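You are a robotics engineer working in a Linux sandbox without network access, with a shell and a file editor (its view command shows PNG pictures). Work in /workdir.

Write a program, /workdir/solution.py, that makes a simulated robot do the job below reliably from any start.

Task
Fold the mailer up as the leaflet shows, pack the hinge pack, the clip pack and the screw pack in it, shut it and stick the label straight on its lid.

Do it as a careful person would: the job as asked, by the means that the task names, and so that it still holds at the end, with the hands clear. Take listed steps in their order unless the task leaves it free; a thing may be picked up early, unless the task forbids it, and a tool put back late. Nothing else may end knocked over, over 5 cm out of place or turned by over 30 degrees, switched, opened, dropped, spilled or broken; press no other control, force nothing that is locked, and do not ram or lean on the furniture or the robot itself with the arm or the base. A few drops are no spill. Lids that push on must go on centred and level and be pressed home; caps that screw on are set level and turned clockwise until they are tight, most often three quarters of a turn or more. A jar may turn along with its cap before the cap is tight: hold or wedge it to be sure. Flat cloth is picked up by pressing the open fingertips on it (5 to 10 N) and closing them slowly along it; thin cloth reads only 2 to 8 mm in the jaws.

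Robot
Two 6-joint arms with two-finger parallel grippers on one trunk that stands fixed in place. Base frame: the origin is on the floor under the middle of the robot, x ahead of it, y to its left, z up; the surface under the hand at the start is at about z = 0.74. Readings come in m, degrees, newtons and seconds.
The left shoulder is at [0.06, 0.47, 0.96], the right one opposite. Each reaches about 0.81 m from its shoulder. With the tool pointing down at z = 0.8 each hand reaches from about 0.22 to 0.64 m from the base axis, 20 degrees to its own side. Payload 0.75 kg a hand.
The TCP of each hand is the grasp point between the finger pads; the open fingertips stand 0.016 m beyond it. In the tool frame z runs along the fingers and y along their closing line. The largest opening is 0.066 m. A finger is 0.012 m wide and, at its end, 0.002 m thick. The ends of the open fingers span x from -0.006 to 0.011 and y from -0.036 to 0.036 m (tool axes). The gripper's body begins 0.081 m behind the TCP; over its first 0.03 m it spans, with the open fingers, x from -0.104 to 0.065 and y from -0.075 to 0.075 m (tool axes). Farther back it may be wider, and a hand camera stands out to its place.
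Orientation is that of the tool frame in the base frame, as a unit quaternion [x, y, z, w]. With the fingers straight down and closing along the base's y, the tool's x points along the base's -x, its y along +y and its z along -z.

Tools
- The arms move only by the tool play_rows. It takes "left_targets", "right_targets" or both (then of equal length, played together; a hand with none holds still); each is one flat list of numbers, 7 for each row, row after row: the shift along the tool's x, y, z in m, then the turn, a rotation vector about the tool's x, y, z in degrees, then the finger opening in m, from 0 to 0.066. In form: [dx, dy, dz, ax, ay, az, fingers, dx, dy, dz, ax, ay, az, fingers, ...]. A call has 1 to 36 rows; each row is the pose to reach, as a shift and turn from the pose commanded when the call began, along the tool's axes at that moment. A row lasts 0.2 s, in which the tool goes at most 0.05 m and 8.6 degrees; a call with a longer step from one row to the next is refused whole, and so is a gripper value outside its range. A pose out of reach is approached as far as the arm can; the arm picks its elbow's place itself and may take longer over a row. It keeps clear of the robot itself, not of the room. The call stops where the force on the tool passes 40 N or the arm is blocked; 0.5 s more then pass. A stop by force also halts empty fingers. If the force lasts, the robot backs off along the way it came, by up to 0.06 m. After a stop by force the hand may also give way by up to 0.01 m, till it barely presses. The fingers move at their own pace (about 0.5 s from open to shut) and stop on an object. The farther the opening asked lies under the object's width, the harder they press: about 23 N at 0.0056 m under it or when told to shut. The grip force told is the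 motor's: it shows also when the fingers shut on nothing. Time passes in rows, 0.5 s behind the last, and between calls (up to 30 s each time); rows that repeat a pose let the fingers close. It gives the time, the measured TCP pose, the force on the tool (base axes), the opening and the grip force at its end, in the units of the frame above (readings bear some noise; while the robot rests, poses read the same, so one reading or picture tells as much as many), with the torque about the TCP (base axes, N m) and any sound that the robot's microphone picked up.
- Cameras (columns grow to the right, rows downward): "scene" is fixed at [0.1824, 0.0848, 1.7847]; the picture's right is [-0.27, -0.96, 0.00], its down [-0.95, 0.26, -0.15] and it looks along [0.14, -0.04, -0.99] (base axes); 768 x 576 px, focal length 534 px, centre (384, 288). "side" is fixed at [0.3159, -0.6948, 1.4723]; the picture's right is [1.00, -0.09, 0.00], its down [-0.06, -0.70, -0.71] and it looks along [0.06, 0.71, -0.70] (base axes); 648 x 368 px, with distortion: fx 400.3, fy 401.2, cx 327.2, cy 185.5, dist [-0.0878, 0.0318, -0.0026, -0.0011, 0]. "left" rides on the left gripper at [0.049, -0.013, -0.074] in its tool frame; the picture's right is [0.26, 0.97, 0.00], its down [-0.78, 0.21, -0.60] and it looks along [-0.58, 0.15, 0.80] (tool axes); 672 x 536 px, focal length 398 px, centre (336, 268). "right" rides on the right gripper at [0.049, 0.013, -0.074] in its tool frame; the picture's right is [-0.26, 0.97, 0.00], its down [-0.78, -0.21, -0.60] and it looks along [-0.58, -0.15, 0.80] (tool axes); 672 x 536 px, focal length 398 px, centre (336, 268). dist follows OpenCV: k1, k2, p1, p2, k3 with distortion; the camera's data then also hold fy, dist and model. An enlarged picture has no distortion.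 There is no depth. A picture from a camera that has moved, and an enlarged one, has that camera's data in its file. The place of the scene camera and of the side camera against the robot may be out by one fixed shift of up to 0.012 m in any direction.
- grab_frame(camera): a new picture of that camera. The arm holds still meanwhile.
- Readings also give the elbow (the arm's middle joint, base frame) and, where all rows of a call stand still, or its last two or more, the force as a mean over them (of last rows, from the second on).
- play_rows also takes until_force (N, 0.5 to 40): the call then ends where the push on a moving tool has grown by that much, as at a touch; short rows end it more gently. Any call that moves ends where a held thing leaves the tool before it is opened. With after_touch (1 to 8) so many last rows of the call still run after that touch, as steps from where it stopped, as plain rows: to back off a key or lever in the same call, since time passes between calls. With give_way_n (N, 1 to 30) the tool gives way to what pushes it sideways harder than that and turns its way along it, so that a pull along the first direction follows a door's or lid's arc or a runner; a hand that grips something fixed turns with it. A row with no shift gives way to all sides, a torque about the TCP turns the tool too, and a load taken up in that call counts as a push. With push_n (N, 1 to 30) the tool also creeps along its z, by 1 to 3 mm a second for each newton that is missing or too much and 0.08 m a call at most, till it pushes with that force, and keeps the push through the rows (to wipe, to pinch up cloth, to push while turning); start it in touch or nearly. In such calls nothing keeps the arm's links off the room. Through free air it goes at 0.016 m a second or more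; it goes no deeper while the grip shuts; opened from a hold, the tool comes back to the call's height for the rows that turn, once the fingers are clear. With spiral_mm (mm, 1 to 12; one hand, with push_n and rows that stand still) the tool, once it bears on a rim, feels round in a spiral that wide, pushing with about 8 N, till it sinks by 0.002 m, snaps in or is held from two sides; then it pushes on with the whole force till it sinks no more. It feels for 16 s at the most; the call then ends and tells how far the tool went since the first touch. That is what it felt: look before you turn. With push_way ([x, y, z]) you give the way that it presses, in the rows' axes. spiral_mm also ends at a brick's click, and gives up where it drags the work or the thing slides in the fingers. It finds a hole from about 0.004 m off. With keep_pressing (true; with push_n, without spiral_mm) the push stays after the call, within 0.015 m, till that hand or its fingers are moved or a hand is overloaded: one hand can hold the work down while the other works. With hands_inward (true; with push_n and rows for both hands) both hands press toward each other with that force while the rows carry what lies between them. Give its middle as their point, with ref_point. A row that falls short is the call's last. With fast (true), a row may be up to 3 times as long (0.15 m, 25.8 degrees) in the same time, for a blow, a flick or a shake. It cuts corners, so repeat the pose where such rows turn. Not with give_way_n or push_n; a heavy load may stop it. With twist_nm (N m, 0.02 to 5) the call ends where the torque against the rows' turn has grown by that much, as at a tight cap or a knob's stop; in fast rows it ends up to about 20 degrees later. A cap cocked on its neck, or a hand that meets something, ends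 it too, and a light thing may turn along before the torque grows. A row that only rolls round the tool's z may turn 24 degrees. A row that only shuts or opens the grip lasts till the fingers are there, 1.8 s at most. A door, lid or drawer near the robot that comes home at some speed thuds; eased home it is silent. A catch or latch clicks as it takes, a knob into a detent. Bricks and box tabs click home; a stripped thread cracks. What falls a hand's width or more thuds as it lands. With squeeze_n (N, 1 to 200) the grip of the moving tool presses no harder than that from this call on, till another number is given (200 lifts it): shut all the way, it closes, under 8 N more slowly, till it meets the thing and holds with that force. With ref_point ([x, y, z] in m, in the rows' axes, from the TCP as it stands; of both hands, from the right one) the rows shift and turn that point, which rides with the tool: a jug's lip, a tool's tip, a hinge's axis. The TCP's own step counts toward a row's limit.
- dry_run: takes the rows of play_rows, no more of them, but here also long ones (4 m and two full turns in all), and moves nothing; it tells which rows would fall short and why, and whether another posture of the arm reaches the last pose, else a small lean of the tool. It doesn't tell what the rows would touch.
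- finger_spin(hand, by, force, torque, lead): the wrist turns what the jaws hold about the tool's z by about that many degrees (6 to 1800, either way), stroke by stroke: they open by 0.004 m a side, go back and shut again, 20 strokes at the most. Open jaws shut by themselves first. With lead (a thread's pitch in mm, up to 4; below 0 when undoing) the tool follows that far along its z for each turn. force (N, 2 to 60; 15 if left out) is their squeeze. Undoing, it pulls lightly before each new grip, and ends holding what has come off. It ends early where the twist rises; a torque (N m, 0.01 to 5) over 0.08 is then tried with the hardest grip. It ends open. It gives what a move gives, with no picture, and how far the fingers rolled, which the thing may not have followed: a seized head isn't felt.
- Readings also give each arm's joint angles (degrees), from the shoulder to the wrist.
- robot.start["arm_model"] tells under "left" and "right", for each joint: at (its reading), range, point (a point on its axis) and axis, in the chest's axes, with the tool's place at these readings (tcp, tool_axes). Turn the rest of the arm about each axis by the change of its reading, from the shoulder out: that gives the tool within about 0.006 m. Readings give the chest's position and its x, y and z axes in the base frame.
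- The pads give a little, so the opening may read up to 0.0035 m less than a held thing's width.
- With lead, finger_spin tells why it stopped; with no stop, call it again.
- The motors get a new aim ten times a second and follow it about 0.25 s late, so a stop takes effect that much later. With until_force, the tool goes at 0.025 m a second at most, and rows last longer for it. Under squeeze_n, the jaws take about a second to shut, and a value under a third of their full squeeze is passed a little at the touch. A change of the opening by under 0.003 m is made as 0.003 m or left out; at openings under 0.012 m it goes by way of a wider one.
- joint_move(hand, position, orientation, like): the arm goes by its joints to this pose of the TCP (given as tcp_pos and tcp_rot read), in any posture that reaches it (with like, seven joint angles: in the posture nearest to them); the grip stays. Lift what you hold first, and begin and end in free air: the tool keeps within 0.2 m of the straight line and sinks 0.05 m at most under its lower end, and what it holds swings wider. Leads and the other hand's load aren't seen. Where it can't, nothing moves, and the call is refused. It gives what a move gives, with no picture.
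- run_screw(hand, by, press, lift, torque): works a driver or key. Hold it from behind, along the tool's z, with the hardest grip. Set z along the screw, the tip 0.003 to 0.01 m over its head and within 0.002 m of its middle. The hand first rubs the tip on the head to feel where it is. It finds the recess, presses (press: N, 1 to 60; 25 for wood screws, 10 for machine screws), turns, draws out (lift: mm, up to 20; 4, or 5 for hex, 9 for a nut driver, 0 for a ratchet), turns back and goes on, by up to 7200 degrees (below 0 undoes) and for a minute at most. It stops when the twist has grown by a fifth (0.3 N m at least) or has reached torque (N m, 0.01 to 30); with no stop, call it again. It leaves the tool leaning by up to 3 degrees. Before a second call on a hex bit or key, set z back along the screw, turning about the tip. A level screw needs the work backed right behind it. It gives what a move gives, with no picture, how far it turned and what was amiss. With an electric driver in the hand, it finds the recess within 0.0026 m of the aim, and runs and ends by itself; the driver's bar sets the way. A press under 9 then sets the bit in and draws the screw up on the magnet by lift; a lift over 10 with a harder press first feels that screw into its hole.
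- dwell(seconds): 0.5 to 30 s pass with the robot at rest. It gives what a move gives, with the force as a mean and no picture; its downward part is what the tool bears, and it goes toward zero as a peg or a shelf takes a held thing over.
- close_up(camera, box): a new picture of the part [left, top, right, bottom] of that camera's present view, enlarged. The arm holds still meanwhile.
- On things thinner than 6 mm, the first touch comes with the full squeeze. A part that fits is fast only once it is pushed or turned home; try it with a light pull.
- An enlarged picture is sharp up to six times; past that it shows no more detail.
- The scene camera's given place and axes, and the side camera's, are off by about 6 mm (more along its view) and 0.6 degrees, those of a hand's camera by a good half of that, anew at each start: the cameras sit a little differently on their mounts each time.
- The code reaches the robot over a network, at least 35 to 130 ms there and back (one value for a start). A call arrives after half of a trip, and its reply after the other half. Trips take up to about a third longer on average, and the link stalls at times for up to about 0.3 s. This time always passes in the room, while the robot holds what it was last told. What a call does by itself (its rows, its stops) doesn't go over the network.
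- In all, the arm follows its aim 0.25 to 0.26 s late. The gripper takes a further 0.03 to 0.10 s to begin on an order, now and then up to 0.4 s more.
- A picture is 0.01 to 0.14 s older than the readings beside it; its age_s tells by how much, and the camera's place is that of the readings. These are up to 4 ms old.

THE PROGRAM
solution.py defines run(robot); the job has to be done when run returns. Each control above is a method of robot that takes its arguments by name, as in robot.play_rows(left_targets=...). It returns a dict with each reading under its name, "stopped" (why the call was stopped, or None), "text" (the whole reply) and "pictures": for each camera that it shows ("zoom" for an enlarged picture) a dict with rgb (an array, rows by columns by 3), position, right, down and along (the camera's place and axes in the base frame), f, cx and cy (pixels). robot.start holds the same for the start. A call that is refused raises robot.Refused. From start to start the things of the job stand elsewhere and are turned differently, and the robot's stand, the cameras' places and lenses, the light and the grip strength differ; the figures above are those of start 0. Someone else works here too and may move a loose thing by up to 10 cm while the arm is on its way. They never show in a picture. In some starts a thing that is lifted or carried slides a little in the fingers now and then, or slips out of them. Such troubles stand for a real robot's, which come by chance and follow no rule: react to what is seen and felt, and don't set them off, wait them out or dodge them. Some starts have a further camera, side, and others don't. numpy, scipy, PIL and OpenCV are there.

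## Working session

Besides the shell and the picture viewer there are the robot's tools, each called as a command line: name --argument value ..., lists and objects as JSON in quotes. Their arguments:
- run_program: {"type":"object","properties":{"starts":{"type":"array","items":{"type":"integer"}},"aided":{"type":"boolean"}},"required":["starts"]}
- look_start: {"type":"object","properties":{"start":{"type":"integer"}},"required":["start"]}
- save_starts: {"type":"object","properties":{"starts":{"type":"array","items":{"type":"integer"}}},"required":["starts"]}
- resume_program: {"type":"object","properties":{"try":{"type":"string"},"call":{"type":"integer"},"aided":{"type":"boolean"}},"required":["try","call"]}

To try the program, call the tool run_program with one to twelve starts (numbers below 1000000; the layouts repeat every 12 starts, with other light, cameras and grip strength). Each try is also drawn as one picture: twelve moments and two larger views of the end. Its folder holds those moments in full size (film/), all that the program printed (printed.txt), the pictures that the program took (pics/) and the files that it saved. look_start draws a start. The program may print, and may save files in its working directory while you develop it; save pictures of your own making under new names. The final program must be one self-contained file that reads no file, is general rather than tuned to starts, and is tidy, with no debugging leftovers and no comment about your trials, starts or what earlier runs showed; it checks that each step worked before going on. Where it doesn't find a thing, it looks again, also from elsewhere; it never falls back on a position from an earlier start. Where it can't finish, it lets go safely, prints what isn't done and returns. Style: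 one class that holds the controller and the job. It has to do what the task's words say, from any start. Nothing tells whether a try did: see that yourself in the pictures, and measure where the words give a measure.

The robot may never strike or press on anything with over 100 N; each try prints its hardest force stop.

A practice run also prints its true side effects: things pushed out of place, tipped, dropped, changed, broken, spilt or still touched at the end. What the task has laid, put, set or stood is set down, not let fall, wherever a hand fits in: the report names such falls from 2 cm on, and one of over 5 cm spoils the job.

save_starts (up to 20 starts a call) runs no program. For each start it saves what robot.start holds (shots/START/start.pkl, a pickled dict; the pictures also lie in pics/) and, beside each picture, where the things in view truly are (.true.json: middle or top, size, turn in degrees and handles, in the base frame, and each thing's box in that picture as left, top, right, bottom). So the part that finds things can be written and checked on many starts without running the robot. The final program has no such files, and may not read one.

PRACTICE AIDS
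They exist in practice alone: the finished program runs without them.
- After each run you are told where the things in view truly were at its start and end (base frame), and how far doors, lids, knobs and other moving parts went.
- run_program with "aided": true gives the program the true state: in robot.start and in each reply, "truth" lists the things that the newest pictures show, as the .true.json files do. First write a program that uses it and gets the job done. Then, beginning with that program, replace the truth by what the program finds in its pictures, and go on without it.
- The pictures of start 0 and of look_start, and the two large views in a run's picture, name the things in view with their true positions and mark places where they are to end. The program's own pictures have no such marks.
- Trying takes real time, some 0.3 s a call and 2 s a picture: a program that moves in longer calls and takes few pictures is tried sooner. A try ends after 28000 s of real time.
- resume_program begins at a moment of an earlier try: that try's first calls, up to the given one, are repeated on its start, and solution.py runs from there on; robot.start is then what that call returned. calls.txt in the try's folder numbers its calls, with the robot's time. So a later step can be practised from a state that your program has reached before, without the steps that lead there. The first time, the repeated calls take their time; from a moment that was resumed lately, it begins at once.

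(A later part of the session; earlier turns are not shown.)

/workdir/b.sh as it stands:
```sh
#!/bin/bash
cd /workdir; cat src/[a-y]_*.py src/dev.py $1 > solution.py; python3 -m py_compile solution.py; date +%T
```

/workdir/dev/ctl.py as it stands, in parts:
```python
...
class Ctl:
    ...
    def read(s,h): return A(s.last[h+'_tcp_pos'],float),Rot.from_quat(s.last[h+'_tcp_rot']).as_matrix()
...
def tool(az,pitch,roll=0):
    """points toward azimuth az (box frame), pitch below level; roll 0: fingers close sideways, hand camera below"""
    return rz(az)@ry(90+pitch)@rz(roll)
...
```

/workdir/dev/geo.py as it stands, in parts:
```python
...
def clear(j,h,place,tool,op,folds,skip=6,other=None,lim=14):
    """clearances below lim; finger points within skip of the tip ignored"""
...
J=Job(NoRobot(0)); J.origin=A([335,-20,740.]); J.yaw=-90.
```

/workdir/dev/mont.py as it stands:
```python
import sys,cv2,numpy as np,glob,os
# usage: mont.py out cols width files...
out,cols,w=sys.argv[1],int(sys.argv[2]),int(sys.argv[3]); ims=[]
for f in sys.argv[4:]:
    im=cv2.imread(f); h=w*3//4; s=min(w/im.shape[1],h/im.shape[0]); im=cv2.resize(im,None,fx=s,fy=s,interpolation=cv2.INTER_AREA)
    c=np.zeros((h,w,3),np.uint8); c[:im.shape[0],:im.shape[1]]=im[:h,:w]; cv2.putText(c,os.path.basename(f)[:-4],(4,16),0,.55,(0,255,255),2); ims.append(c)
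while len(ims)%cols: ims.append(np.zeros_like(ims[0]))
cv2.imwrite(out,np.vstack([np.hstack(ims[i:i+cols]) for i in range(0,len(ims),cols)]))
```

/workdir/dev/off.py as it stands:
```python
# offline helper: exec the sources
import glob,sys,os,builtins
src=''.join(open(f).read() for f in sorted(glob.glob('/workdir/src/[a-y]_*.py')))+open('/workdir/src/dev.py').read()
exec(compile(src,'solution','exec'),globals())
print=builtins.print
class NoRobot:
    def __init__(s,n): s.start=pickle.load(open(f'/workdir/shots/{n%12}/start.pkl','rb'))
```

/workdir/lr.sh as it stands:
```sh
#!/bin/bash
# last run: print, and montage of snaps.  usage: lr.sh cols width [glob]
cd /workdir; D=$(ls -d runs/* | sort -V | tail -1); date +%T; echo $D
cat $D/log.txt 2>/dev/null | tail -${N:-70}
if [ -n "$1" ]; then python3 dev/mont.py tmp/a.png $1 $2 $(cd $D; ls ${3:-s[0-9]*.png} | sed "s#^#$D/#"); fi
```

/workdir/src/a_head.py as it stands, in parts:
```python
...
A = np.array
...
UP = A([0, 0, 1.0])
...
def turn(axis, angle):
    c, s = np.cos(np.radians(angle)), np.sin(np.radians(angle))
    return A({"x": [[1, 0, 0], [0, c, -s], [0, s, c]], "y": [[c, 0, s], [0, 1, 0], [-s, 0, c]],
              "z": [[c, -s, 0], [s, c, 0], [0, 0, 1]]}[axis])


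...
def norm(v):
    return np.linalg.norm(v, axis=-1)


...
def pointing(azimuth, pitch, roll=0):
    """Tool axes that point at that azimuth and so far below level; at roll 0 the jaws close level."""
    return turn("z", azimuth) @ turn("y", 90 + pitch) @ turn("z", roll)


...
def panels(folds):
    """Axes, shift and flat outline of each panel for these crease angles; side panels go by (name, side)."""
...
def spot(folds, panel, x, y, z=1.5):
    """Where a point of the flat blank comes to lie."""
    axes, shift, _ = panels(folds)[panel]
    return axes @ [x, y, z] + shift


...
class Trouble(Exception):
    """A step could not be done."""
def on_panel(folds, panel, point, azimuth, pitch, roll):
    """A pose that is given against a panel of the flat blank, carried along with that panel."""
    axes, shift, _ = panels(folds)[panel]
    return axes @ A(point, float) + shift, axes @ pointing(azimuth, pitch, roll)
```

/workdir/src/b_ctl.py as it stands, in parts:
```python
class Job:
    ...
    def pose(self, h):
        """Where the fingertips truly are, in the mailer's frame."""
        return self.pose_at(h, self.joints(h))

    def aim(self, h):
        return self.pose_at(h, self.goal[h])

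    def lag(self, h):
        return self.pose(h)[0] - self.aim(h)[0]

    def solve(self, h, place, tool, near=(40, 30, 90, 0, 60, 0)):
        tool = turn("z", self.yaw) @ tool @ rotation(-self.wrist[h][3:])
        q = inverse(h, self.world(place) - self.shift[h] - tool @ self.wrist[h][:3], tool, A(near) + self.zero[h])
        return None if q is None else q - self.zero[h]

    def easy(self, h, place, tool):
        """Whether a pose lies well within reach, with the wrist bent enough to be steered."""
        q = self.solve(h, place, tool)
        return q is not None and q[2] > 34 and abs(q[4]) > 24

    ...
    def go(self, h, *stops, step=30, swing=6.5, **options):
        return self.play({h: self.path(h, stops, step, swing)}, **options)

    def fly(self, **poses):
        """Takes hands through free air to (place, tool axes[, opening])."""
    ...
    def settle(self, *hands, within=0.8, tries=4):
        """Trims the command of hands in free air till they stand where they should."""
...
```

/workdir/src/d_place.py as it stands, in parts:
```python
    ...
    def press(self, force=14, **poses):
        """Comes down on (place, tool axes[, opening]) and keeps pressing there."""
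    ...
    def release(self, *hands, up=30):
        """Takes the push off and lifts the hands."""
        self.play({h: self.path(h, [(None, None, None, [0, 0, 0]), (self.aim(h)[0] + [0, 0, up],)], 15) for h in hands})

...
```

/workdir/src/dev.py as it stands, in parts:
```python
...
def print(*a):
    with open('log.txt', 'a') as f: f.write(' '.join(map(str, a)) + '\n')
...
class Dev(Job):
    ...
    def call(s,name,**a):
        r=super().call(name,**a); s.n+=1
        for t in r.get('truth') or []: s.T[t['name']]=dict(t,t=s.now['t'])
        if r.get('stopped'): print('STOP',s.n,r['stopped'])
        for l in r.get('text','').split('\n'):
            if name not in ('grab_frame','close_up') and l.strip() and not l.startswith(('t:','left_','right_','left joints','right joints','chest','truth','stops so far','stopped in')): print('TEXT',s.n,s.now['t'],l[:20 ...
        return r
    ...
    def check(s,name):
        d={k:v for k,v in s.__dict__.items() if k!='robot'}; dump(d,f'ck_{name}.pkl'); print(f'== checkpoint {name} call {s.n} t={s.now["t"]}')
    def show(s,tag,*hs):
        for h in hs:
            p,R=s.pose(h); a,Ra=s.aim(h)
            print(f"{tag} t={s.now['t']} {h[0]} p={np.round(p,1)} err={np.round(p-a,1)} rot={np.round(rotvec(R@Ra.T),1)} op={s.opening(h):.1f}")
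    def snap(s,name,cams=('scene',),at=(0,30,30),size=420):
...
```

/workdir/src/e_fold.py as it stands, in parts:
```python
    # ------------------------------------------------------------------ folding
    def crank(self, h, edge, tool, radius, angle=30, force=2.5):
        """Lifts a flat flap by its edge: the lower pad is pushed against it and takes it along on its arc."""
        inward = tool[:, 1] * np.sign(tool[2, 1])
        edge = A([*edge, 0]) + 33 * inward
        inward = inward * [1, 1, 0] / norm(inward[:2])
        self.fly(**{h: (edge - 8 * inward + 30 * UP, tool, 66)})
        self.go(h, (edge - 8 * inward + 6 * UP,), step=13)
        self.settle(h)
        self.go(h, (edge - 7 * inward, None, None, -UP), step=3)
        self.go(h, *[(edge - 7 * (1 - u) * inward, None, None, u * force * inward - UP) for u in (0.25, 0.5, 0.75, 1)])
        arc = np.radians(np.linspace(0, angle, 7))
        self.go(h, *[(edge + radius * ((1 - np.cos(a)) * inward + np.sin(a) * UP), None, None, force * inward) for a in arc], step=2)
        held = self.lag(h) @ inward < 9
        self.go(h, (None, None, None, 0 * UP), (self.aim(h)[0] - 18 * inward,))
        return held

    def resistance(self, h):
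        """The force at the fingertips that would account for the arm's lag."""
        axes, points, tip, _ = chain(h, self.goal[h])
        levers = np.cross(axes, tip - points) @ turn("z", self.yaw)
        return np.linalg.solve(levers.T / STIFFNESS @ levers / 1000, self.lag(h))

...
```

View /workdir/tmp/a.png

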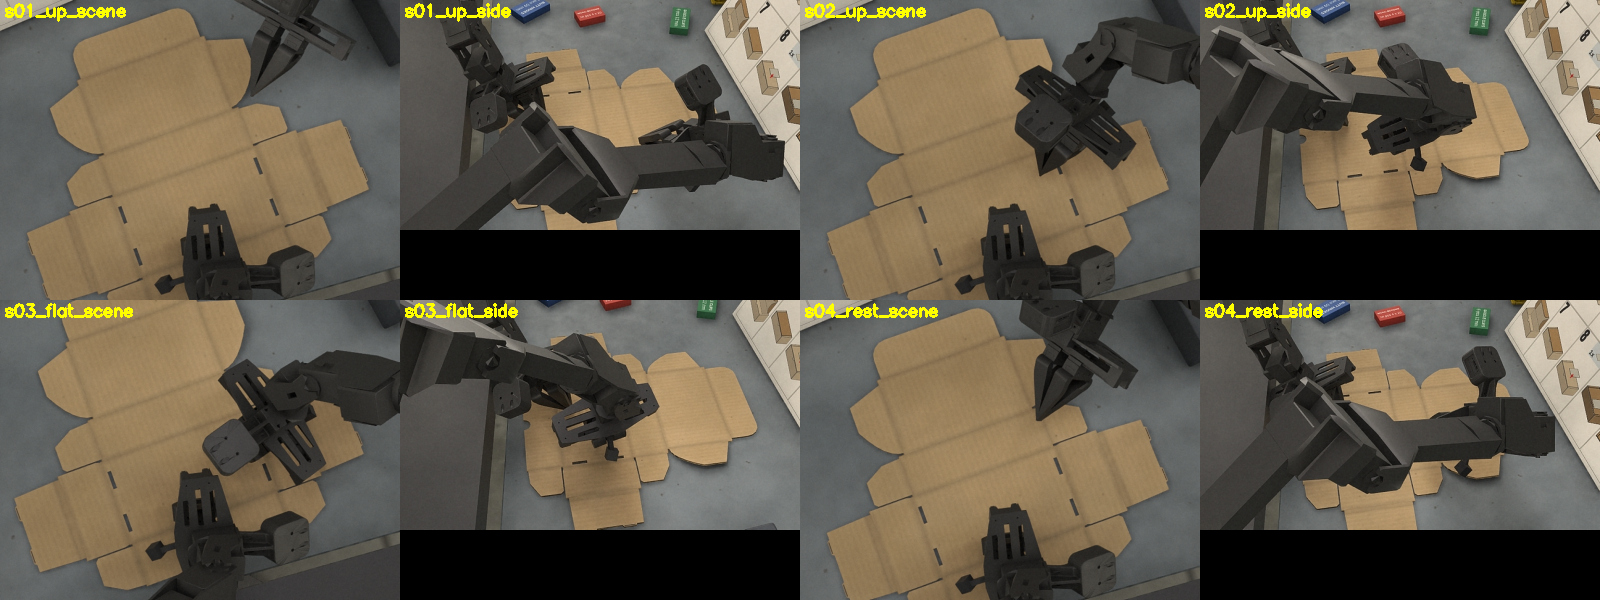

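```bash
cd /workdir && cat > tmp/p1.py <<'EOF'
exec(open('/workdir/dev/geo.py').read())
J.origin=A([338,-15,740.]); W=('wing',1)
for P in ((-10,-15),(-165,-10),(-180,-10)):
  res=[]
  for az in range(-30,121,10):
    for p in (45,55,62,70,78,86):
      for roll in (0,180):
        R=pointing(az,p,roll); Q=A([*P,3.])
        if not J.easy('left',Q,R): continue
        c,_=clear(J,'left',Q,R,66,{},lim=20)
        if c: continue
        for th in range(70,180,3):
            c,_=clear(J,'left',Q,R,66,{'back':th,'lid':4,W:11},lim=10)
            if c: break
        res.append((th,P,az,p,roll,c,J.solve('left',Q,R).round()))
  res.sort(key=lambda r:-r[0]); [print(r) for r in res[:7]]
EOF
python3 tmp/p1.py
```

```text
(100, (-10, -15), 80, 55, 0, {'lid': (3.3, 'd405'), 'tuck': (3.0, 'd405')}, array([ 73.,  46.,  87., -51.,  41., 100.]))
(100, (-10, -15), 90, 55, 0, {'lid': (6.6, 'd405'), 'tuck': (6.4, 'd405')}, array([ 74.,  49.,  81., -46.,  49., 104.]))
(100, (-10, -15), 100, 55, 0, {'lid': (3.3, 'd405'), 'tuck': (3.0, 'd405')}, array([ 74.,  52.,  74., -42.,  58., 108.]))
(97, (-10, -15), 60, 55, 0, {'lid': (7.3, 'd405'), 'tuck': (7.7, 'd405')}, array([ 69.,  41.,  97., -60.,  25.,  91.]))
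(97, (-10, -15), 70, 55, 0, {'lid': (8.6, 'd405'), 'tuck': (9.5, 'd405')}, array([ 71.,  43.,  93., -55.,  33.,  96.]))
(97, (-10, -15), 110, 55, 0, {'lid': (8.6, 'd405'), 'tuck': (9.5, 'd405')}, array([ 74.,  56.,  66., -39.,  67., 112.]))
(97, (-10, -15), 120, 55, 0, {'lid': (7.3, 'd405'), 'tuck': (7.7, 'd405')}, array([ 74.,  61.,  56., -35.,  76., 116.]))
(115, (-165, -10), 100, 55, 0, {'wingL': (9.1, 'd405')}, array([ 67.,  34., 115., -61.,  40., 128.]))
(112, (-165, -10), 100, 62, 0, {'wingL': (9.9, 'd405')}, array([ 63.,  32., 114., -50.,  36., 115.]))
(112, (-165, -10), 110, 55, 0, {'wingL': (9.6, 'd405')}, array([ 67.,  36., 110., -53.,  46., 129.]))
(109, (-165, -10), -10, 62, 180, {'wingL': (9.4, 'cam')}, array([ 37.,  30., 118.,  56.,  30.,  68.]))
(109, (-165, -10), 100, 70, 0, {'lid': (6.9, 'rail'), 'wingL': (6.9, 'rail')}, array([ 59.,  31., 112., -34.,  35.,  98.]))
(109, (-165, -10), 110, 62, 0, {'lid': (9.6, 'rail'), 'wingL': (9.5, 'rail')}, array([ 64.,  34., 110., -44.,  42., 119.]))
(109, (-165, -10), 120, 55, 0, {'lid': (8.3, 'rail'), 'wingL': (8.5, 'rail')}, array([ 67.,  38., 105., -46.,  53., 131.]))
(178, (-180, -10), -30, 55, 0, {}, array([  31.,   35.,  112.,   53.,   46., -131.]))
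(178, (-180, -10), -30, 62, 180, {}, array([ 34.,  33., 112.,  44.,  42.,  59.]))
(178, (-180, -10), -20, 55, 0, {}, array([  31.,   33.,  117.,   61.,   40., -130.]))
(178, (-180, -10), -20, 62, 180, {}, array([ 35.,  31., 116.,  50.,  36.,  62.]))
(178, (-180, -10), -10, 55, 0, {}, array([  32.,   31.,  122.,   71.,   34., -131.]))
(178, (-180, -10), -10, 62, 180, {}, array([ 35.,  29., 120.,  57.,  30.,  65.]))
(178, (-180, -10), -10, 70, 180, {}, array([ 39.,  29., 117.,  38.,  29.,  87.]))
```

```bash
cd /workdir && cat > dev/e13.py <<'EOF'
PAGE=A([(0,127,182,2,180,46,60),(8,127,182,-2,184,43,50),(20,125,180,-5,197,37,25),(32,122,174,-4,210,32,0),(44,112,158,-3,218,28,0),(54,95,135,-3,222,28,10),
   (64,80,118,-3,224,29,30),(76,66,104,-3,224,31,30),(90,52,100,-2,224,35,30),(110,45,100,-2,220,42,20),(130,45,100,-2,210,48,10),(150,45,100,-2,202,55,0),(174,45,100,-2,195,62,0)],float)
def page(th,my=.4):
    x,y,z,az,p,ro=[np.interp(th,PAGE[:,0],c) for c in PAGE.T[1:]]
    f={'back':th}; ax=panels(f)['back'][0]
    F=191*my*min(th/15,max(1,.46*th/15))/(y-54)
    drag=np.interp(th,(55,90,130,165),(0,.7,.7,0))
    return spot(f,'back',x,y,z),pointing(az,p,ro),0,F*ax@[0,-drag,1]+[np.interp(th,(0,30,50),(-1.5,-1,0)),0,0]
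def main(robot):
    j=Dev(robot,load='/workdir/runs/024_start0/ck_cal.pkl'); W=('wing',1)
    j.press(22,left=(A([-10,-15,3.]),pointing(90,55,0),66)); j.show('hold','left')
    print(j.crank('right',(132.7,180),pointing(180,80,90),45,35)); j.ang('cranked')
    j.go('right',(j.aim('right')[0]+[20,0,20],))
    P,R,_,F=page(0)
    j.fly(right=(P+[18,0,20],R,0)); j.go('right',(P+[14,0,2],),step=10); j.settle('right'); j.show('pre','right')
    j.go('right',(P+[8,0,-1],),(P+[0,0,-1],R,0,F),step=3); j.show('under','right'); j.ang()
    j.check('under')
    last=0
    for th in (8,20,32,44,54,64,76,86,95):
        j.go('right',*[page(t) for t in np.linspace(last,th,4)[1:]],step=8); last=th
        j.show(f'{th}','right'); j.ang()
        if th in (54,95): j.snap('up',('scene','side'),at=(20,40,60),size=480)
    j.check('t95')
EOF
./b.sh dev/e13.py
```

```text
07:02:51
```

resume_program --try "024_start0" --call 121 --aided true

```text
start 0: the program ran to its end; ended at 181 s after 47 calls; force stops 0; side effects: pk mailer is still touched; picture: runs/030_start0/film.png
truly, at the start (base frame, m): mailer middle [0.317, 0.055, 0.741], turned -78.0 degrees; hinge pack middle [0.272, 0.342, 0.748], turned -142.0 degrees; mailer inside top [0.321, 0.055, 0.743], turned -78.0 degrees; clip pack middle [0.572, 0.273, 0.748], turned -105.0 degrees; screw pack middle [0.392, 0.307, 0.748], turned 17.0 degrees; label middle [0.462, -0.352, 0.815], turned -79.0 degrees; mailer right outer wall middle [0.343, -0.069, 0.741], turned to -0.0 degrees (shut 90.0, open 0.0); mailer right wall top middle [0.35, -0.099, 0.741], turned to 0.0 degrees (shut 90.0, open 0.0); mailer left back ear middle [0.371, 0.187, 0.741], turned to 0.0 degrees (shut 90.0, open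 0.0); mailer right back ear middle [0.42, -0.045, 0.741], turned to 0.0 degrees (shut 90.0, open 0.0); mailer left lid wing middle [0.454, 0.193, 0.741], turned to 0.0 degrees (shut 90.0, open 0.0); mailer right inner wall middle [0.356, -0.128, 0.741], turned to 0.0 degrees (shut 90.0, open 0.0); mailer right front ear middle [0.263, -0.078, 0.741], turned to -0.0 degrees (shut 90.0, open 0.0); mailer left inner wall middle [0.278, 0.238, 0.741], turned to 0.0 degrees (shut 90.0, open 0.0); mailer left wall top middle [0.284, 0.208, 0.741], turned to 0.0 degrees (shut 90.0, open 0.0); mailer left outer wall middle [0.291, 0.178, 0.741], turned to -0.0 degrees (shut 90.0, open 0.0)
truly, at the end (base frame, m): mailer middle [0.334, -0.013, 0.741], turned -87.0 degrees; hinge pack middle [0.272, 0.342, 0.748], turned -142.0 degrees; mailer inside top [0.338, -0.012, 0.743], turned -87.0 degrees; clip pack middle [0.572, 0.273, 0.748], turned -105.0 degrees; screw pack middle [0.392, 0.307, 0.748], turned 17.0 degrees; label middle [0.461, -0.352, 0.815], turned -79.0 degrees; mailer front wall middle [0.253, -0.016, 0.742], turned to 0.2 degrees (shut 90.0, open 0.0); mailer right back ear middle [0.42, -0.127, 0.742], turned to 0.0 degrees (shut 90.0, open 0.0); mailer back wall middle [0.416, -0.009, 0.742], turned to 0.2 degrees (shut 90.0, open 0.0); mailer right outer wall middle [0.34, -0.138, 0.742], turned to 0.1 degrees (shut 90.0, open 0.0); mailer right wall top middle [0.341, -0.169, 0.742], turned to -0.0 degrees (shut 90.0, open 0.0); mailer left outer wall middle [0.328, 0.113, 0.742], turned to 0.1 degrees (shut 90.0, open 0.0); mailer left front ear middle [0.249, 0.102, 0.742], turned to 0.0 degrees (shut 90.0, open 0.0); mailer right lid wing middle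 [0.501, -0.111, 0.746], turned to 12.5 degrees (shut 90.0, open 0.0); mailer right front ear middle [0.26, -0.135, 0.742], turned to 0.0 degrees (shut 90.0, open 0.0); mailer right inner wall middle [0.343, -0.2, 0.742], turned to -0.0 degrees (shut 90.0, open 0.0)
truly, parts that move: mailer right outer wall turns from 90 (shut) to 0 (open) degrees: -0 at the start, -0 to 0.1 on the way, 0.1 at the end; mailer right wall top turns from 90 (shut) to 0 (open) degrees: 0 at the start, 0 to 0 on the way, -0 at the end; mailer left back ear turns from 90 (shut) to 0 (open) degrees: 0 at the start, 0 to 0.1 on the way, 0.1 at the end; mailer right back ear turns from 90 (shut) to 0 (open) degrees: 0 at the start, 0 to 0 on the way, 0 at the end; mailer left lid wing turns from 90 (shut) to 0 (open) degrees: 0 at the start, 0 to 0 on the way, 0 at the end; mailer right inner wall turns from 90 (shut) to 0 (open) degrees: 0 at the start, 0 to 0 on the way, -0 at the end; mailer right front ear turns from 90 (shut) to 0 (open) degrees: -0 at the start, -0 to -0 on the way, 0 at the end; mailer left inner wall turns from 90 (shut) to 0 (open) degrees: 0 at the start, 0 to 0 on the way, -0 at the end
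```

```bash
cd /workdir && ./lr.sh 4 400
```

```text
07:04:14
runs/030_start0
hold t=142.5 l p=[-12.2 -12.5   6.3] err=[-2.2  2.5  3.3] rot=[-4.  -2.9  4.5] op=65.0
True
  ## cranked box [ 2. -9.  1.] 0 tilt 0  Rlidwing=8
pre t=163.9 r p=[139.3 181.2   4.2] err=[-1.7 -0.8  0.2] rot=[0.  0.1 0.2] op=0.0
under t=165.7 r p=[131.3 181.5  -0.3] err=[ 4.3 -0.5 -1.3] rot=[-1.2  0.2 -0.8] op=0.0
  ##  box [ 2. -9.  1.] 1 tilt 0  Rlidwing=10
== checkpoint under call 146 t=165.7
8 t=167.1 r p=[128.6 182.   14.9] err=[ 1.6  0.8 -0.9] rot=[-1.3  0.7 -1.5] op=0.0
  ##  box [ 2. -9.  1.] 1 tilt 0  bw=2 lid=1 Rlidwing=22
20 t=168.9 r p=[125.2 175.2  40.4] err=[0.2 0.6 1.9] rot=[-1.3  0.6 -1.4] op=0.0
  ##  box [ 2. -9.  1.] 1 tilt 0  bw=10 lid=6 Rlidwing=28
32 t=170.8 r p=[118.5 156.1  63.2] err=[-3.5 -2.6  2.7] rot=[-1.3  0.4 -0.6] op=0.0
  ##  box [ 2. -9.  1.] 1 tilt 0  Rlidwing=12
44 t=172.8 r p=[111.2 130.1  72.4] err=[-0.8 -1.8  1.9] rot=[-1.4  0.  -0.3] op=0.0
  ##  box [ 2. -9.  1.] 1 tilt 0  Rlidwing=12
54 t=174.8 r p=[ 93.  102.   67.8] err=[-2.  -3.3  3.4] rot=[-0.9  0.1  0. ] op=0.0
  ##  box [ 2. -9.  1.] 1 tilt 0  Rlidwing=12
  ## up box [ 2. -9.  1.] 1 tilt 0  Rlidwing=12
64 t=177.0 r p=[75.7 78.4 61.2] err=[-4.3 -7.7  4.1] rot=[-1.1 -0.2  1. ] op=0.0
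  ##  box [ 2. -9.  1.] 1 tilt 0  Rlidwing=12
76 t=178.3 r p=[61.6 53.7 45.2] err=[ -4.4 -16.7  -3.8] rot=[-1.4 -1.3  2.6] op=0.0
  ##  box [ 2. -9.  1.] 1 tilt 0  Rlidwing=12
86 t=179.6 r p=[54.1 40.1 39.7] err=[ -1.9 -20.9  -8.6] rot=[-0.9 -2.5  3.4] op=0.0
  ##  box [ 2. -9.  1.] 1 tilt 0  Rlidwing=12
95 t=180.9 r p=[51.1 32.6 34.6] err=[  0.8 -20.9 -13. ] rot=[-0.7 -3.4  3.8] op=0.0
  ##  box [ 2. -9.  1.] 1 tilt 0  Rlidwing=12
  ## up box [ 2. -9.  1.] 1 tilt 0  Rlidwing=12
== checkpoint t95 call 168 t=180.9
```

```bash
cd /workdir && cat > dev/e13.py <<'EOF'
PAGE=A([(0,124,182,1.5,0,40,0),(20,123,180,2,24,25,0),(38,122,178,4,42,9,0),(48,118,172,3,43,2,1),(54,92,140,0,41,-2,1.5),(66,80,115,0,37,-7,1.5),(80,78,102,0,35,-10,0.5),(97,78,100,0,33,-10,0)],float)
def page(th,my=.4):
    x,y,z,al,s,fr=[np.interp(th,PAGE[:,0],c) for c in PAGE.T[1:]]
    f={'back':th}; ax=panels(f)['back'][0]
    F=191*my*min(th/15,max(1,.46*th/15))/(y-54)
    P,R=on_panel(f,'back',(x,y,z),180+al,s,90)
    inner=R[:,1]*np.sign(R[:,1]@ax[:,2])
    return P+33*inner,R,66,F*ax[:,2]+fr*R[:,2]*(my>0)
def main(robot):
    j=Dev(robot,load='/workdir/runs/024_start0/ck_cal.pkl'); W=('wing',1)
    j.press(22,left=(A([-10,-15,6.]),pointing(90,55,0),66)); j.show('hold','left')
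    print(j.crank('right',(132.7,180),pointing(180,80,90),45,39)); j.ang('cranked')
    P,R,_,F=page(0)
    j.go('right',(P+[20,0,6],R),step=15); j.settle('right'); j.show('pre','right')
    j.go('right',(P+[16,0,0],),(P,),step=4); j.show('under','right'); j.ang()
    j.check('under')
    last=0
    for th in (10,20,30,38,48,54,66,80,90,97):
        j.go('right',*[page(t) for t in np.linspace(last,th,4)[1:]],step=8); last=th
        j.show(f'{th}','right'); j.ang()
        if th in (48,97): j.snap('up',('scene','side'),at=(20,40,60),size=480)
    j.check('t95')
    j.go('right',*[page(t,0) for t in (90,80,70,60,54)],step=8); j.ang('back')
EOF
./b.sh dev/e13.py
cat > tmp/p1.py <<'EOF'
exec(open('/workdir/dev/geo.py').read()); exec(open('/workdir/dev/e13.py').read())
J.origin=A([338,-15,740.]); W=('wing',1)
for th in (0,10,20,30,38,48,54,66,80,97):
    P,R,g,F=page(th); c,q=clear(J,'right',P,R,66,{'back':th,W:11},skip=20,other=(A([-10,-15,6.]),pointing(90,55,0),66),lim=20); print(th,q.round(),c)
EOF
python3 tmp/p1.py
```

```text
07:05:25
0 [ 22.  51.  80.  67.  50. -24.] {'wingR': (8.5, 'f-21'), 'leaflet': (18.6, 'd405')}
10 [ 20.  50.  80.  70.  59. -42.] {'wingR': (7.2, 'f-21')}
20 [ 19.  50.  77.  67.  68. -52.] {'wingR': (6.1, 'f-21')}
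30 [ 19.  50.  73.  62.  76. -60.] {'wingR': (6.0, 'f-21')}
38 [ 20.  50.  70.  57.  82. -63.] {'wingR': (5.7, 'f-21')}
48 [ 21.  46.  76.  58.  81. -72.] {'wingR': (5.6, 'f-21')}
54 [ 24.  45.  83.  63.  75. -81.] {'lid': (11.4, 'f-21'), 'wingR': (4.9, 'f-21')}
66 [ 26.  43.  94.  70.  67. -99.] {'back': (12.7, 'f-21'), 'lid': (4.6, 'f-21'), 'tuck': (17.0, 'd405'), 'backER': (13.0, 'f-21'), 'wingR': (4.6, 'f-21')}
80 [  28.   40.  103.   77.   59. -118.] {'back': (5.8, 'f-21'), 'lid': (5.5, 'f-21'), 'tuck': (16.5, 'd405'), 'backER': (5.5, 'f-21'), 'wingR': (5.5, 'f-21')}
97 [ 31.  36. 114. -88. -50.  35.] {'back': (5.7, 'f-21'), 'lid': (5.6, 'f-21'), 'backER': (5.5, 'f-21'), 'wingR': (5.6, 'f-21')}
```

resume_program --try "024_start0" --call 121 --aided true

```text
start 0: the program ran to its end; ended at 187 s after 51 calls; force stops 0; side effects: pk mailer is still touched; picture: runs/031_start0/film.png
truly, at the start (base frame, m): mailer middle [0.317, 0.055, 0.741], turned -78.0 degrees; hinge pack middle [0.272, 0.342, 0.748], turned -142.0 degrees; mailer inside top [0.321, 0.055, 0.743], turned -78.0 degrees; clip pack middle [0.572, 0.273, 0.748], turned -105.0 degrees; screw pack middle [0.392, 0.307, 0.748], turned 17.0 degrees; label middle [0.462, -0.352, 0.815], turned -79.0 degrees; mailer right outer wall middle [0.343, -0.069, 0.741], turned to -0.0 degrees (shut 90.0, open 0.0); mailer right wall top middle [0.35, -0.099, 0.741], turned to 0.0 degrees (shut 90.0, open 0.0); mailer left back ear middle [0.371, 0.187, 0.741], turned to 0.0 degrees (shut 90.0, open 0.0); mailer right back ear middle [0.42, -0.045, 0.741], turned to 0.0 degrees (shut 90.0, open 0.0); mailer left lid wing middle [0.454, 0.193, 0.741], turned to 0.0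 degrees (shut 90.0, open 0.0); mailer right inner wall middle [0.356, -0.128, 0.741], turned to 0.0 degrees (shut 90.0, open 0.0); mailer right front ear middle [0.263, -0.078, 0.741], turned to -0.0 degrees (shut 90.0, open 0.0); mailer left inner wall middle [0.278, 0.238, 0.741], turned to 0.0 degrees (shut 90.0, open 0.0); mailer left wall top middle [0.284, 0.208, 0.741], turned to 0.0 degrees (shut 90.0, open 0.0); mailer left outer wall middle [0.291, 0.178, 0.741], turned to -0.0 degrees (shut 90.0, open 0.0)
truly, at the end (base frame, m): mailer middle [0.333, -0.013, 0.741], turned -88.0 degrees; hinge pack middle [0.272, 0.342, 0.748], turned -142.0 degrees; mailer inside top [0.337, -0.012, 0.743], turned -88.0 degrees; clip pack middle [0.572, 0.273, 0.748], turned -105.0 degrees; screw pack middle [0.392, 0.307, 0.748], turned 17.0 degrees; label middle [0.462, -0.352, 0.815], turned -79.0 degrees; mailer front wall middle [0.252, -0.016, 0.742], turned to 0.1 degrees (shut 90.0, open 0.0); mailer right back ear middle [0.418, -0.128, 0.742], turned to 0.0 degrees (shut 90.0, open 0.0); mailer back wall middle [0.415, -0.009, 0.742], turned to 0.0 degrees (shut 90.0, open 0.0); mailer left outer wall middle [0.328, 0.113, 0.742], turned to 0.0 degrees (shut 90.0, open 0.0); mailer left front ear middle [0.248, 0.102, 0.742], turned to 0.0 degrees (shut 90.0, open 0.0); mailer right lid wing middle [0.5, -0.113, 0.742], turned to 0.0 degrees (shut 90.0, open 0.0); mailer right outer wall middle [0.339, -0.138, 0.742], turned to 0.1 degrees (shut 90.0, open 0.0); mailer right wall top middle [0.34, -0.169, 0.742], turned to -0.0 degrees (shut 90.0, open 0.0); mailer right front ear middle [0.258, -0.134, 0.742], turned to 0.0 degrees (shut 90.0, open 0.0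); mailer left wall top middle [0.327, 0.144, 0.742], turned to 0.0 degrees (shut 90.0, open 0.0)
truly, parts that move: mailer right outer wall turns from 90 (shut) to 0 (open) degrees: -0 at the start, -0 to 0.1 on the way, 0.1 at the end; mailer right wall top turns from 90 (shut) to 0 (open) degrees: 0 at the start, 0 to 0 on the way, -0 at the end; mailer left back ear turns from 90 (shut) to 0 (open) degrees: 0 at the start, 0 to 0.1 on the way, 0.1 at the end; mailer right back ear turns from 90 (shut) to 0 (open) degrees: 0 at the start, 0 to 0 on the way, 0 at the end; mailer left lid wing turns from 90 (shut) to 0 (open) degrees: 0 at the start, 0 to 0 on the way, 0 at the end; mailer right inner wall turns from 90 (shut) to 0 (open) degrees: 0 at the start, 0 to 0 on the way, -0 at the end; mailer right front ear turns from 90 (shut) to 0 (open) degrees: -0 at the start, -0 to -0 on the way, 0 at the end; mailer left inner wall turns from 90 (shut) to 0 (open) degrees: 0 at the start, 0 to 0 on the way, -0 at the end
```

```bash
cd /workdir && ./lr.sh 4 400
```

```text
07:06:57
runs/031_start0
hold t=144.0 l p=[-12.1 -14.6   6.3] err=[-2.1  0.4  0.3] rot=[-4.1 -2.9  4.3] op=64.6
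False
  ## cranked box [ 2. -9.  1.] 0 tilt 0  
pre t=163.9 r p=[122.8 181.8  32.1] err=[ 0.  -0.2 -0.7] rot=[ 0.  -0.2  0.1] op=66.0
under t=165.7 r p=[108.5 184.9  26.3] err=[ 5.8  2.9 -0.5] rot=[-0.3 -0.  -0.6] op=66.0
  ##  box [ 2. -9.  1.] 0 tilt 0  
== checkpoint under call 146 t=165.7
10 t=167.6 r p=[104.7 171.8  53.3] err=[-1.4  1.2  2.8] rot=[-0.   0.5 -0.2] op=66.0
  ##  box [ 2. -9.  1.] 0 tilt 0  
20 t=169.7 r p=[108.8 156.5  74.2] err=[-1.5 -0.2  3. ] rot=[0.  0.6 0.1] op=66.0
  ##  box [ 2. -9.  1.] 0 tilt 0  
30 t=171.6 r p=[114.2 141.8  91.6] err=[-0.6  0.8  1.3] rot=[-0.1  0.3 -0.2] op=66.0
  ##  box [ 2. -9.  1.] 0 tilt 0  
38 t=172.9 r p=[115.6 126.2 105.4] err=[-2.6 -1.2  2. ] rot=[-0.6  0.5  0.1] op=66.0
  ##  box [  2. -10.   1.] 0 tilt 0  
48 t=174.3 r p=[110.1 100.4 114. ] err=[-7.1 -6.4  2.4] rot=[-0.3  0.1  0.7] op=66.0
  ##  box [  2. -10.   1.] 0 tilt 0  
  ## up box [  2. -10.   1.] 0 tilt 0  
54 t=176.4 r p=[82.6 71.1 95.6] err=[-10.3  -8.5   5.4] rot=[-0.3  0.6  1.5] op=66.0
  ##  box [  2. -10.   1.] 0 tilt 0  
66 t=178.3 r p=[73.  35.5 71.9] err=[-10.2 -15.8  -0.2] rot=[-0.7  0.1  2.4] op=66.0
  ##  box [  2. -10.   1.] 0 tilt 0  
80 t=180.1 r p=[74.4 10.9 54.7] err=[ -8.3 -21.5  -2.7] rot=[-0.5 -0.6  4.1] op=66.0
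  ##  box [  2. -10.   1.] 0 tilt 0  
90 t=181.4 r p=[75.4 -2.4 46.6] err=[ -7.3 -25.4  -5. ] rot=[-0.3 -1.   4.9] op=66.0
  ##  box [  2. -10.   1.] 0 tilt 0  
97 t=182.7 r p=[75.  -9.7 40.4] err=[ -7.8 -26.9  -6.1] rot=[-0.2 -1.4  5.8] op=66.0
  ##  box [  2. -10.   1.] 0 tilt 0  
  ## up box [  2. -10.   1.] 0 tilt 0  
== checkpoint t95 call 170 t=182.7
  ## back box [  2. -10.   1.] 0 tilt 0  
```

```bash
cd /workdir && cat > dev/e12.py <<'EOF'
def pad(place,tool,g):
    y=tool[:,1]*np.sign(tool[2,1]); return A(place,float)+y*g/2
def trial(j,h,edge,az,pitch,roll,F,down,tag,name,r,g=66,zs=(2,5,9,14),slow=True):
    R=pointing(az,pitch,roll); u=turn('z',az)@[1,0,0.]; edge=A(edge,float); Z=A([0,0,1.]); off=pad((0,0,0),R,g)
    log=[]
    def sh(a=False):
        p,Q=j.pose(h); p=p-pad((0,0,0),Q,g)-edge; s=''
        if a:
            j.call('grab_frame',camera='scene'); s=f' e{r*np.sin(np.radians(j.T[name]["now"])):.1f}+{126*np.sin(np.radians(j.T["mailer back wall"]["now"]))+71*np.sin(np.radians(j.T["mailer lid"]["now"])):.1f}'
        log.append(f'({p@u:.1f} {p@np.cross(Z,u):.0f} {p[2]:.1f}{s})')
    j.fly(**{h:(edge-8*u+30*Z+off,R,g)}); j.go(h,(edge-8*u+6*Z+off,),step=13); j.settle(h)
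    j.go(h,(edge-7*u+off,None,None,-down*Z),step=3); sh()
    j.go(h,*[(edge-7*u*(1-k)+off,None,None,-down*Z+F*u*k) for k in (.25,.5,.75,1)]); sh()
    if slow:
        j.go(h,(None,None,None,F*u),step=2); sh()
        for z in zs:
            if not j.go(h,(edge+(r-np.sqrt(r*r-z*z))*u+z*Z+off,),step=2): break
            sh(True)
            if j.lag(h)@u>8: break
    else:
        j.go(h,*[(edge+(r-np.sqrt(r*r-z*z))*u+z*Z+off,None,None,F*u) for z in (0,5,10,14)],step=2); sh(True)
    print(tag,pitch,F,down,' '.join(log))
    j.go(h,(None,None,None,0*Z),(j.aim(h)[0]-15*u,),(j.aim(h)[0]-15*u+20*Z,))
def main(robot):
    j=Dev(robot,load='/workdir/runs/024_start0/ck_cal.pkl')
    j.press(22,left=(A([-10,-15,6.]),pointing(90,55,0),66)); j.ang()
    for pitch,F,down,slow in ((80,2.5,1,0),(80,2.5,1,1),(80,2.5,1,0),(86,2.5,1,1),(86,3.5,1,0),(86,3.5,0,0),(80,3.5,1,1)):
        trial(j,'right',(132.7,180,0),180,pitch,90,F,down,'wing','mailer right lid wing',45,slow=slow)
    j.ang()
EOF
./b.sh dev/e12.py
```

```text
07:07:16
```

resume_program --try "024_start0" --call 121 --aided true

```text
start 0: the program ran to its end; ended at 230 s after 97 calls; force stops 0; side effects: pk mailer is still touched; picture: runs/032_start0/film.png
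truly, at the start (base frame, m): mailer middle [0.317, 0.055, 0.741], turned -78.0 degrees; hinge pack middle [0.272, 0.342, 0.748], turned -142.0 degrees; mailer inside top [0.321, 0.055, 0.743], turned -78.0 degrees; clip pack middle [0.572, 0.273, 0.748], turned -105.0 degrees; screw pack middle [0.392, 0.307, 0.748], turned 17.0 degrees; label middle [0.462, -0.352, 0.815], turned -79.0 degrees; mailer right outer wall middle [0.343, -0.069, 0.741], turned to -0.0 degrees (shut 90.0, open 0.0); mailer right wall top middle [0.35, -0.099, 0.741], turned to 0.0 degrees (shut 90.0, open 0.0); mailer left back ear middle [0.371, 0.187, 0.741], turned to 0.0 degrees (shut 90.0, open 0.0); mailer right back ear middle [0.42, -0.045, 0.741], turned to 0.0 degrees (shut 90.0, open 0.0); mailer left lid wing middle [0.454, 0.193, 0.741], turned to 0.0 degrees (shut 90.0, open 0.0); mailer right inner wall middle [0.356, -0.128, 0.741], turned to 0.0 degrees (shut 90.0, open 0.0); mailer right front ear middle [0.263, -0.078, 0.741], turned to -0.0 degrees (shut 90.0, open 0.0); mailer left inner wall middle [0.278, 0.238, 0.741], turned to 0.0 degrees (shut 90.0, open 0.0); mailer left wall top middle [0.284, 0.208, 0.741], turned to 0.0 degrees (shut 90.0, open 0.0); mailer left outer wall middle [0.291, 0.178, 0.741], turned to -0.0 degrees (shut 90.0, open 0.0)
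truly, at the end (base frame, m): mailer middle [0.334, -0.009, 0.741], turned -84.0 degrees; hinge pack middle [0.272, 0.342, 0.748], turned -142.0 degrees; mailer inside top [0.338, -0.009, 0.743], turned -84.0 degrees; clip pack middle [0.572, 0.273, 0.748], turned -105.0 degrees; screw pack middle [0.392, 0.307, 0.748], turned 17.0 degrees; label middle [0.462, -0.352, 0.815], turned -79.0 degrees; mailer right lid wing middle [0.506, -0.099, 0.742], turned to 1.3 degrees (shut 90.0, open 0.0); mailer front wall middle [0.253, -0.018, 0.742], turned to 0.1 degrees (shut 90.0, open 0.0); mailer back wall middle [0.415, -0.001, 0.742], turned to 0.0 degrees (shut 90.0, open 0.0); mailer right back ear middle [0.426, -0.119, 0.742], turned to 0.0 degrees (shut 90.0, open 0.0); mailer left outer wall middle [0.321, 0.116, 0.742], turned to 0.1 degrees (shut 90.0, open 0.0); mailer left front ear middle [0.242, 0.1, 0.742], turned to 0.0 degrees (shut 90.0, open 0.0); mailer right outer wall middle [0.347, -0.135, 0.742], turned to 0.1 degrees (shut 90.0, open 0.0); mailer lid middle [0.494, 0.007, 0.742], turned to 0.2 degrees (shut 90.0, open 0.0); mailer right front ear middle [0.266, -0.135, 0.742], turned to 0.0 degrees (shut 90.0, open 0.0); mailer left wall top middle [0.318, 0.147, 0.742], turned to 0.0 degrees (shut 90.0, open 0.0)
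truly, parts that move: mailer right outer wall turns from 90 (shut) to 0 (open) degrees: -0 at the start, -0 to 0.1 on the way, 0.1 at the end; mailer right wall top turns from 90 (shut) to 0 (open) degrees: 0 at the start, 0 to 0 on the way, -0 at the end; mailer left back ear turns from 90 (shut) to 0 (open) degrees: 0 at the start, 0 to 0.1 on the way, 0.1 at the end; mailer right back ear turns from 90 (shut) to 0 (open) degrees: 0 at the start, 0 to 0 on the way, 0 at the end; mailer left lid wing turns from 90 (shut) to 0 (open) degrees: 0 at the start, 0 to 0 on the way, 0 at the end; mailer right inner wall turns from 90 (shut) to 0 (open) degrees: 0 at the start, 0 to 0 on the way, -0 at the end; mailer right front ear turns from 90 (shut) to 0 (open) degrees: -0 at the start, -0 to -0 on the way, 0 at the end; mailer left inner wall turns from 90 (shut) to 0 (open) degrees: 0 at the start, 0 to 0 on the way, -0 at the end
```

```bash
cd /workdir && ./lr.sh
```

```text
07:09:29
runs/032_start0
  ##  box [ 3. -8.  1.] -1 tilt 0  
wing 80 2.5 1 (-6.0 0 -0.5) (-1.2 0 -0.3) (25.9 13 18.3 e-0.2+0.4)
wing 80 2.5 1 (-8.4 -0 -0.8) (1.8 4 -0.6) (2.1 4 -0.6) (2.5 4 -0.1 e0.9+0.2) (2.8 3 3.4 e3.9+0.7) (3.3 3 7.8 e6.0+3.1) (4.3 3 11.8 e8.7+4.4)
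wing 80 2.5 1 (-8.1 1 -0.6) (3.7 3 -0.6) (5.9 2 12.0 e7.1+6.3)
wing 86 2.5 1 (-6.7 -2 -0.6) (6.1 3 -0.3) (6.1 3 -0.3) (7.3 2 1.8 e2.6+1.3) (7.8 2 4.7 e3.5+3.0) (8.1 2 8.6 e5.5+5.1) (8.2 2 11.5 e6.0+7.5)
wing 86 3.5 1 (-9.0 -1 -0.6) (8.4 8 -0.7) (11.4 7 10.1 e8.4+4.3)
wing 86 3.5 0 (-8.2 -1 0.1) (11.5 9 -0.5) (15.2 8 12.1 e8.3+5.6)
wing 80 3.5 1 (-6.9 1 -0.8) (14.2 11 -0.7) (14.4 10 -0.7) (14.9 11 0.2 e1.1+0.2)
  ##  box [-2. -9.  1.] 4 tilt 0  Rlidwing=1
```

```bash
cd /workdir && python3 - <<'EOF'
s=open('src/e_fold.py').read()
a=s.index('    def crank'); b=s.index('    def resistance')
s=s[:a]+'''    def crank(self, h, edge, tool, radius, angle):
        """Lifts a flat flap by its edge: the lower pad is pushed against it and takes it along on its arc."""
        across = tool[:, 1] * np.sign(tool[2, 1])
        edge, inward = A([*edge, 0]) + 33 * across, across * [1, 1, 0] / norm(across[:2])
        for force in (3, 3, 4, 4, 5):
            self.fly(**{h: (edge - 8 * inward + 30 * UP, tool, 66)})
            self.go(h, (edge - 8 * inward + 6 * UP,), step=13)
            self.settle(h)
            self.go(h, (edge - 7 * inward, None, None, -UP), step=3)
            self.go(h, *[(edge - 7 * (1 - u) * inward, None, None, u * force * inward - UP) for u in (0.25, 0.5, 0.75, 1)])
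            self.go(h, (None, None, None, force * inward))
            met = self.lag(h) @ inward
            for height in (2, 5, 10, radius * np.sin(np.radians(angle))):
                arc = [edge + (met + radius - np.sqrt(radius ** 2 - z ** 2)) * inward + z * UP
                       for z in np.arange(height, self.aim(h)[0][2] - edge[2], -2.5)[::-1]]
                held = met < 9 and self.go(h, *[(place,) for place in arc]) and self.lag(h) @ inward < 8
                if not held:
                    break
            self.go(h, (None, None, None, 0 * UP), (self.aim(h)[0] - 18 * inward + (0 if held else 15) * UP,))
            print('crank',force,round(met,1),height,held)
            if held:
                return
        raise Trouble("a flap could not be lifted")

'''+s[b:]
open('src/e_fold.py','w').write(s)
s=open('dev/e13.py').read()
s=s.replace("""    j.press(22,left=(A([-10,-15,6.]),pointing(90,55,0),66)); j.show('hold','left')
    print(j.crank('right',(132.7,180),pointing(180,80,90),45,39)); j.ang('cranked')
""","""    j.press(20,left=(A([-60,180,3.]),pointing(20,74,20)))
    j.crank('right',(132.7,180),pointing(180,82,90),45,35); j.ang('cranked')
    j.release('left'); j.press(22,left=(A([-10,-15,6.]),pointing(90,55,0),66)); j.show('hold','left')
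""").replace("(P,),step=4)","(P,R,None,[-.7,0,0]),step=4)")
open('dev/e13.py','w').write(s)
EOF
./b.sh dev/e13.py
```

```text
07:09:51
```

resume_program --try "024_start0" --call 121 --aided true

```text
start 0: the program ran to its end; ended at 197 s after 61 calls; force stops 0; side effects: pk mailer is still touched; picture: runs/033_start0/film.png
truly, at the start (base frame, m): mailer middle [0.317, 0.055, 0.741], turned -78.0 degrees; hinge pack middle [0.272, 0.342, 0.748], turned -142.0 degrees; mailer inside top [0.321, 0.055, 0.743], turned -78.0 degrees; clip pack middle [0.572, 0.273, 0.748], turned -105.0 degrees; screw pack middle [0.392, 0.307, 0.748], turned 17.0 degrees; label middle [0.462, -0.352, 0.815], turned -79.0 degrees; mailer right outer wall middle [0.343, -0.069, 0.741], turned to -0.0 degrees (shut 90.0, open 0.0); mailer right wall top middle [0.35, -0.099, 0.741], turned to 0.0 degrees (shut 90.0, open 0.0); mailer left back ear middle [0.371, 0.187, 0.741], turned to 0.0 degrees (shut 90.0, open 0.0); mailer right back ear middle [0.42, -0.045, 0.741], turned to 0.0 degrees (shut 90.0, open 0.0); mailer left lid wing middle [0.454, 0.193, 0.741], turned to 0.0 degrees (shut 90.0, open 0.0); mailer right inner wall middle [0.356, -0.128, 0.741], turned to 0.0 degrees (shut 90.0, open 0.0); mailer right front ear middle [0.263, -0.078, 0.741], turned to -0.0 degrees (shut 90.0, open 0.0); mailer left inner wall middle [0.278, 0.238, 0.741], turned to 0.0 degrees (shut 90.0, open 0.0); mailer left wall top middle [0.284, 0.208, 0.741], turned to 0.0 degrees (shut 90.0, open 0.0); mailer left outer wall middle [0.291, 0.178, 0.741], turned to -0.0 degrees (shut 90.0, open 0.0)
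truly, at the end (base frame, m): mailer middle [0.334, -0.013, 0.741], turned -89.0 degrees; hinge pack middle [0.272, 0.342, 0.748], turned -142.0 degrees; mailer inside top [0.338, -0.013, 0.743], turned -89.0 degrees; clip pack middle [0.572, 0.273, 0.748], turned -105.0 degrees; screw pack middle [0.392, 0.307, 0.748], turned 17.0 degrees; label middle [0.462, -0.352, 0.815], turned -79.0 degrees; mailer front wall middle [0.252, -0.015, 0.742], turned to 0.4 degrees (shut 90.0, open 0.0); mailer right back ear middle [0.416, -0.13, 0.742], turned to 0.0 degrees (shut 90.0, open 0.0); mailer back wall middle [0.415, -0.011, 0.742], turned to 0.4 degrees (shut 90.0, open 0.0); mailer left outer wall middle [0.331, 0.113, 0.742], turned to 0.0 degrees (shut 90.0, open 0.0); mailer right lid wing middle [0.498, -0.115, 0.748], turned to 18.5 degrees (shut 90.0, open 0.0); mailer left front ear middle [0.251, 0.104, 0.742], turned to 0.0 degrees (shut 90.0, open 0.0); mailer right outer wall middle [0.337, -0.139, 0.742], turned to 0.1 degrees (shut 90.0, open 0.0); mailer right front ear middle [0.256, -0.133, 0.742], turned to 0.0 degrees (shut 90.0, open 0.0); mailer right wall top middle [0.337, -0.17, 0.742], turned to -0.0 degrees (shut 90.0, open 0.0); mailer left back ear middle [0.411, 0.107, 0.742], turned to 0.1 degrees (shut 90.0, open 0.0)
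truly, parts that move: mailer right outer wall turns from 90 (shut) to 0 (open) degrees: -0 at the start, -0 to 0.1 on the way, 0.1 at the end; mailer right wall top turns from 90 (shut) to 0 (open) degrees: 0 at the start, 0 to 0 on the way, -0 at the end; mailer left back ear turns from 90 (shut) to 0 (open) degrees: 0 at the start, 0 to 0.1 on the way, 0.1 at the end; mailer right back ear turns from 90 (shut) to 0 (open) degrees: 0 at the start, 0 to 0 on the way, 0 at the end; mailer left lid wing turns from 90 (shut) to 0 (open) degrees: 0 at the start, 0 to 0.1 on the way, 0.1 at the end; mailer right inner wall turns from 90 (shut) to 0 (open) degrees: 0 at the start, 0 to 0 on the way, -0 at the end; mailer right front ear turns from 90 (shut) to 0 (open) degrees: -0 at the start, -0 to -0 on the way, 0 at the end; mailer left inner wall turns from 90 (shut) to 0 (open) degrees: 0 at the start, 0 to 0 on the way, -0 at the end
```

```bash
cd /workdir && ./lr.sh 4 400
```

```text
07:11:16
runs/033_start0
crank 3 -1.7 25.810939635797073 True
  ## cranked box [ 1. -9.  2.] -1 tilt 0  Rlidwing=18
hold t=169.5 l p=[-11.1 -14.    6. ] err=[-1.1  1.  -0. ] rot=[-4.4 -2.3  4.5] op=65.5
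pre t=174.0 r p=[122.3 182.   33.2] err=[-0.5  0.   0.4] rot=[0.1 0.2 0.1] op=66.0
under t=175.8 r p=[ 98.1 180.1  27.9] err=[-4.7 -1.9  1.1] rot=[-0.2  0.2 -0.2] op=66.0
  ##  box [ 2. -9.  1.] -1 tilt 0  Rlidwing=19
== checkpoint under call 156 t=175.8
10 t=177.7 r p=[105.8 170.4  51.3] err=[-0.3 -0.1  0.7] rot=[-0.2  0.3 -0.2] op=66.0
  ##  box [ 2. -9.  1.] -1 tilt 0  bw=4 lid=2 Rlidwing=27
20 t=179.6 r p=[110.6 156.3  72.2] err=[ 0.3 -0.4  1. ] rot=[-0.5  0.3 -0.3] op=66.0
  ##  box [ 2. -9.  1.] -1 tilt 0  bw=10 lid=6 Rlidwing=33
30 t=181.5 r p=[116.6 142.   90.2] err=[ 1.7  0.9 -0. ] rot=[-0.4  0.  -0.4] op=66.0
  ##  box [ 2. -9.  1.] -1 tilt 0  bw=14 lid=9 Rlidwing=44
38 t=182.8 r p=[115.5 124.  102.7] err=[-2.6 -3.4 -0.7] rot=[-0.8  0.2 -0. ] op=66.0
  ##  box [ 2. -9.  1.] -1 tilt 0  Rlidwing=18
48 t=184.1 r p=[110.2 100.6 114.2] err=[-6.9 -6.2  2.5] rot=[-0.2  0.5  0.8] op=66.0
  ##  box [ 2. -9.  1.] -1 tilt 0  Rlidwing=18
  ## up box [ 2. -9.  1.] -1 tilt 0  Rlidwing=18
54 t=186.3 r p=[83.1 68.7 93.2] err=[ -9.7 -10.9   3. ] rot=[-0.3  0.3  1.3] op=66.0
  ##  box [ 2. -9.  1.] -1 tilt 0  Rlidwing=18
66 t=188.4 r p=[71.3 33.5 73.8] err=[-12.  -17.8   1.6] rot=[-0.5  0.2  2.8] op=66.0
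  ##  box [ 2. -9.  1.] -1 tilt 0  Rlidwing=18
80 t=190.1 r p=[73.4  9.6 55.5] err=[ -9.2 -22.8  -1.9] rot=[-0.5 -0.7  4.2] op=66.0
  ##  box [ 2. -9.  1.] -1 tilt 0  
90 t=191.4 r p=[75.  -4.1 48.2] err=[ -7.7 -27.1  -3.3] rot=[-0.2 -1.1  5.2] op=66.0
  ##  box [ 2. -9.  1.] -1 tilt 0  
97 t=192.7 r p=[ 75.9 -11.7  40.8] err=[ -6.9 -29.   -5.7] rot=[-0.  -1.2  5.8] op=66.0
  ##  box [ 2. -9.  1.] -1 tilt 0  
  ## up box [ 2. -9.  1.] -1 tilt 0  
== checkpoint t95 call 180 t=192.7
  ## back box [ 2. -9.  1.] -1 tilt 0  Rlidwing=18
```

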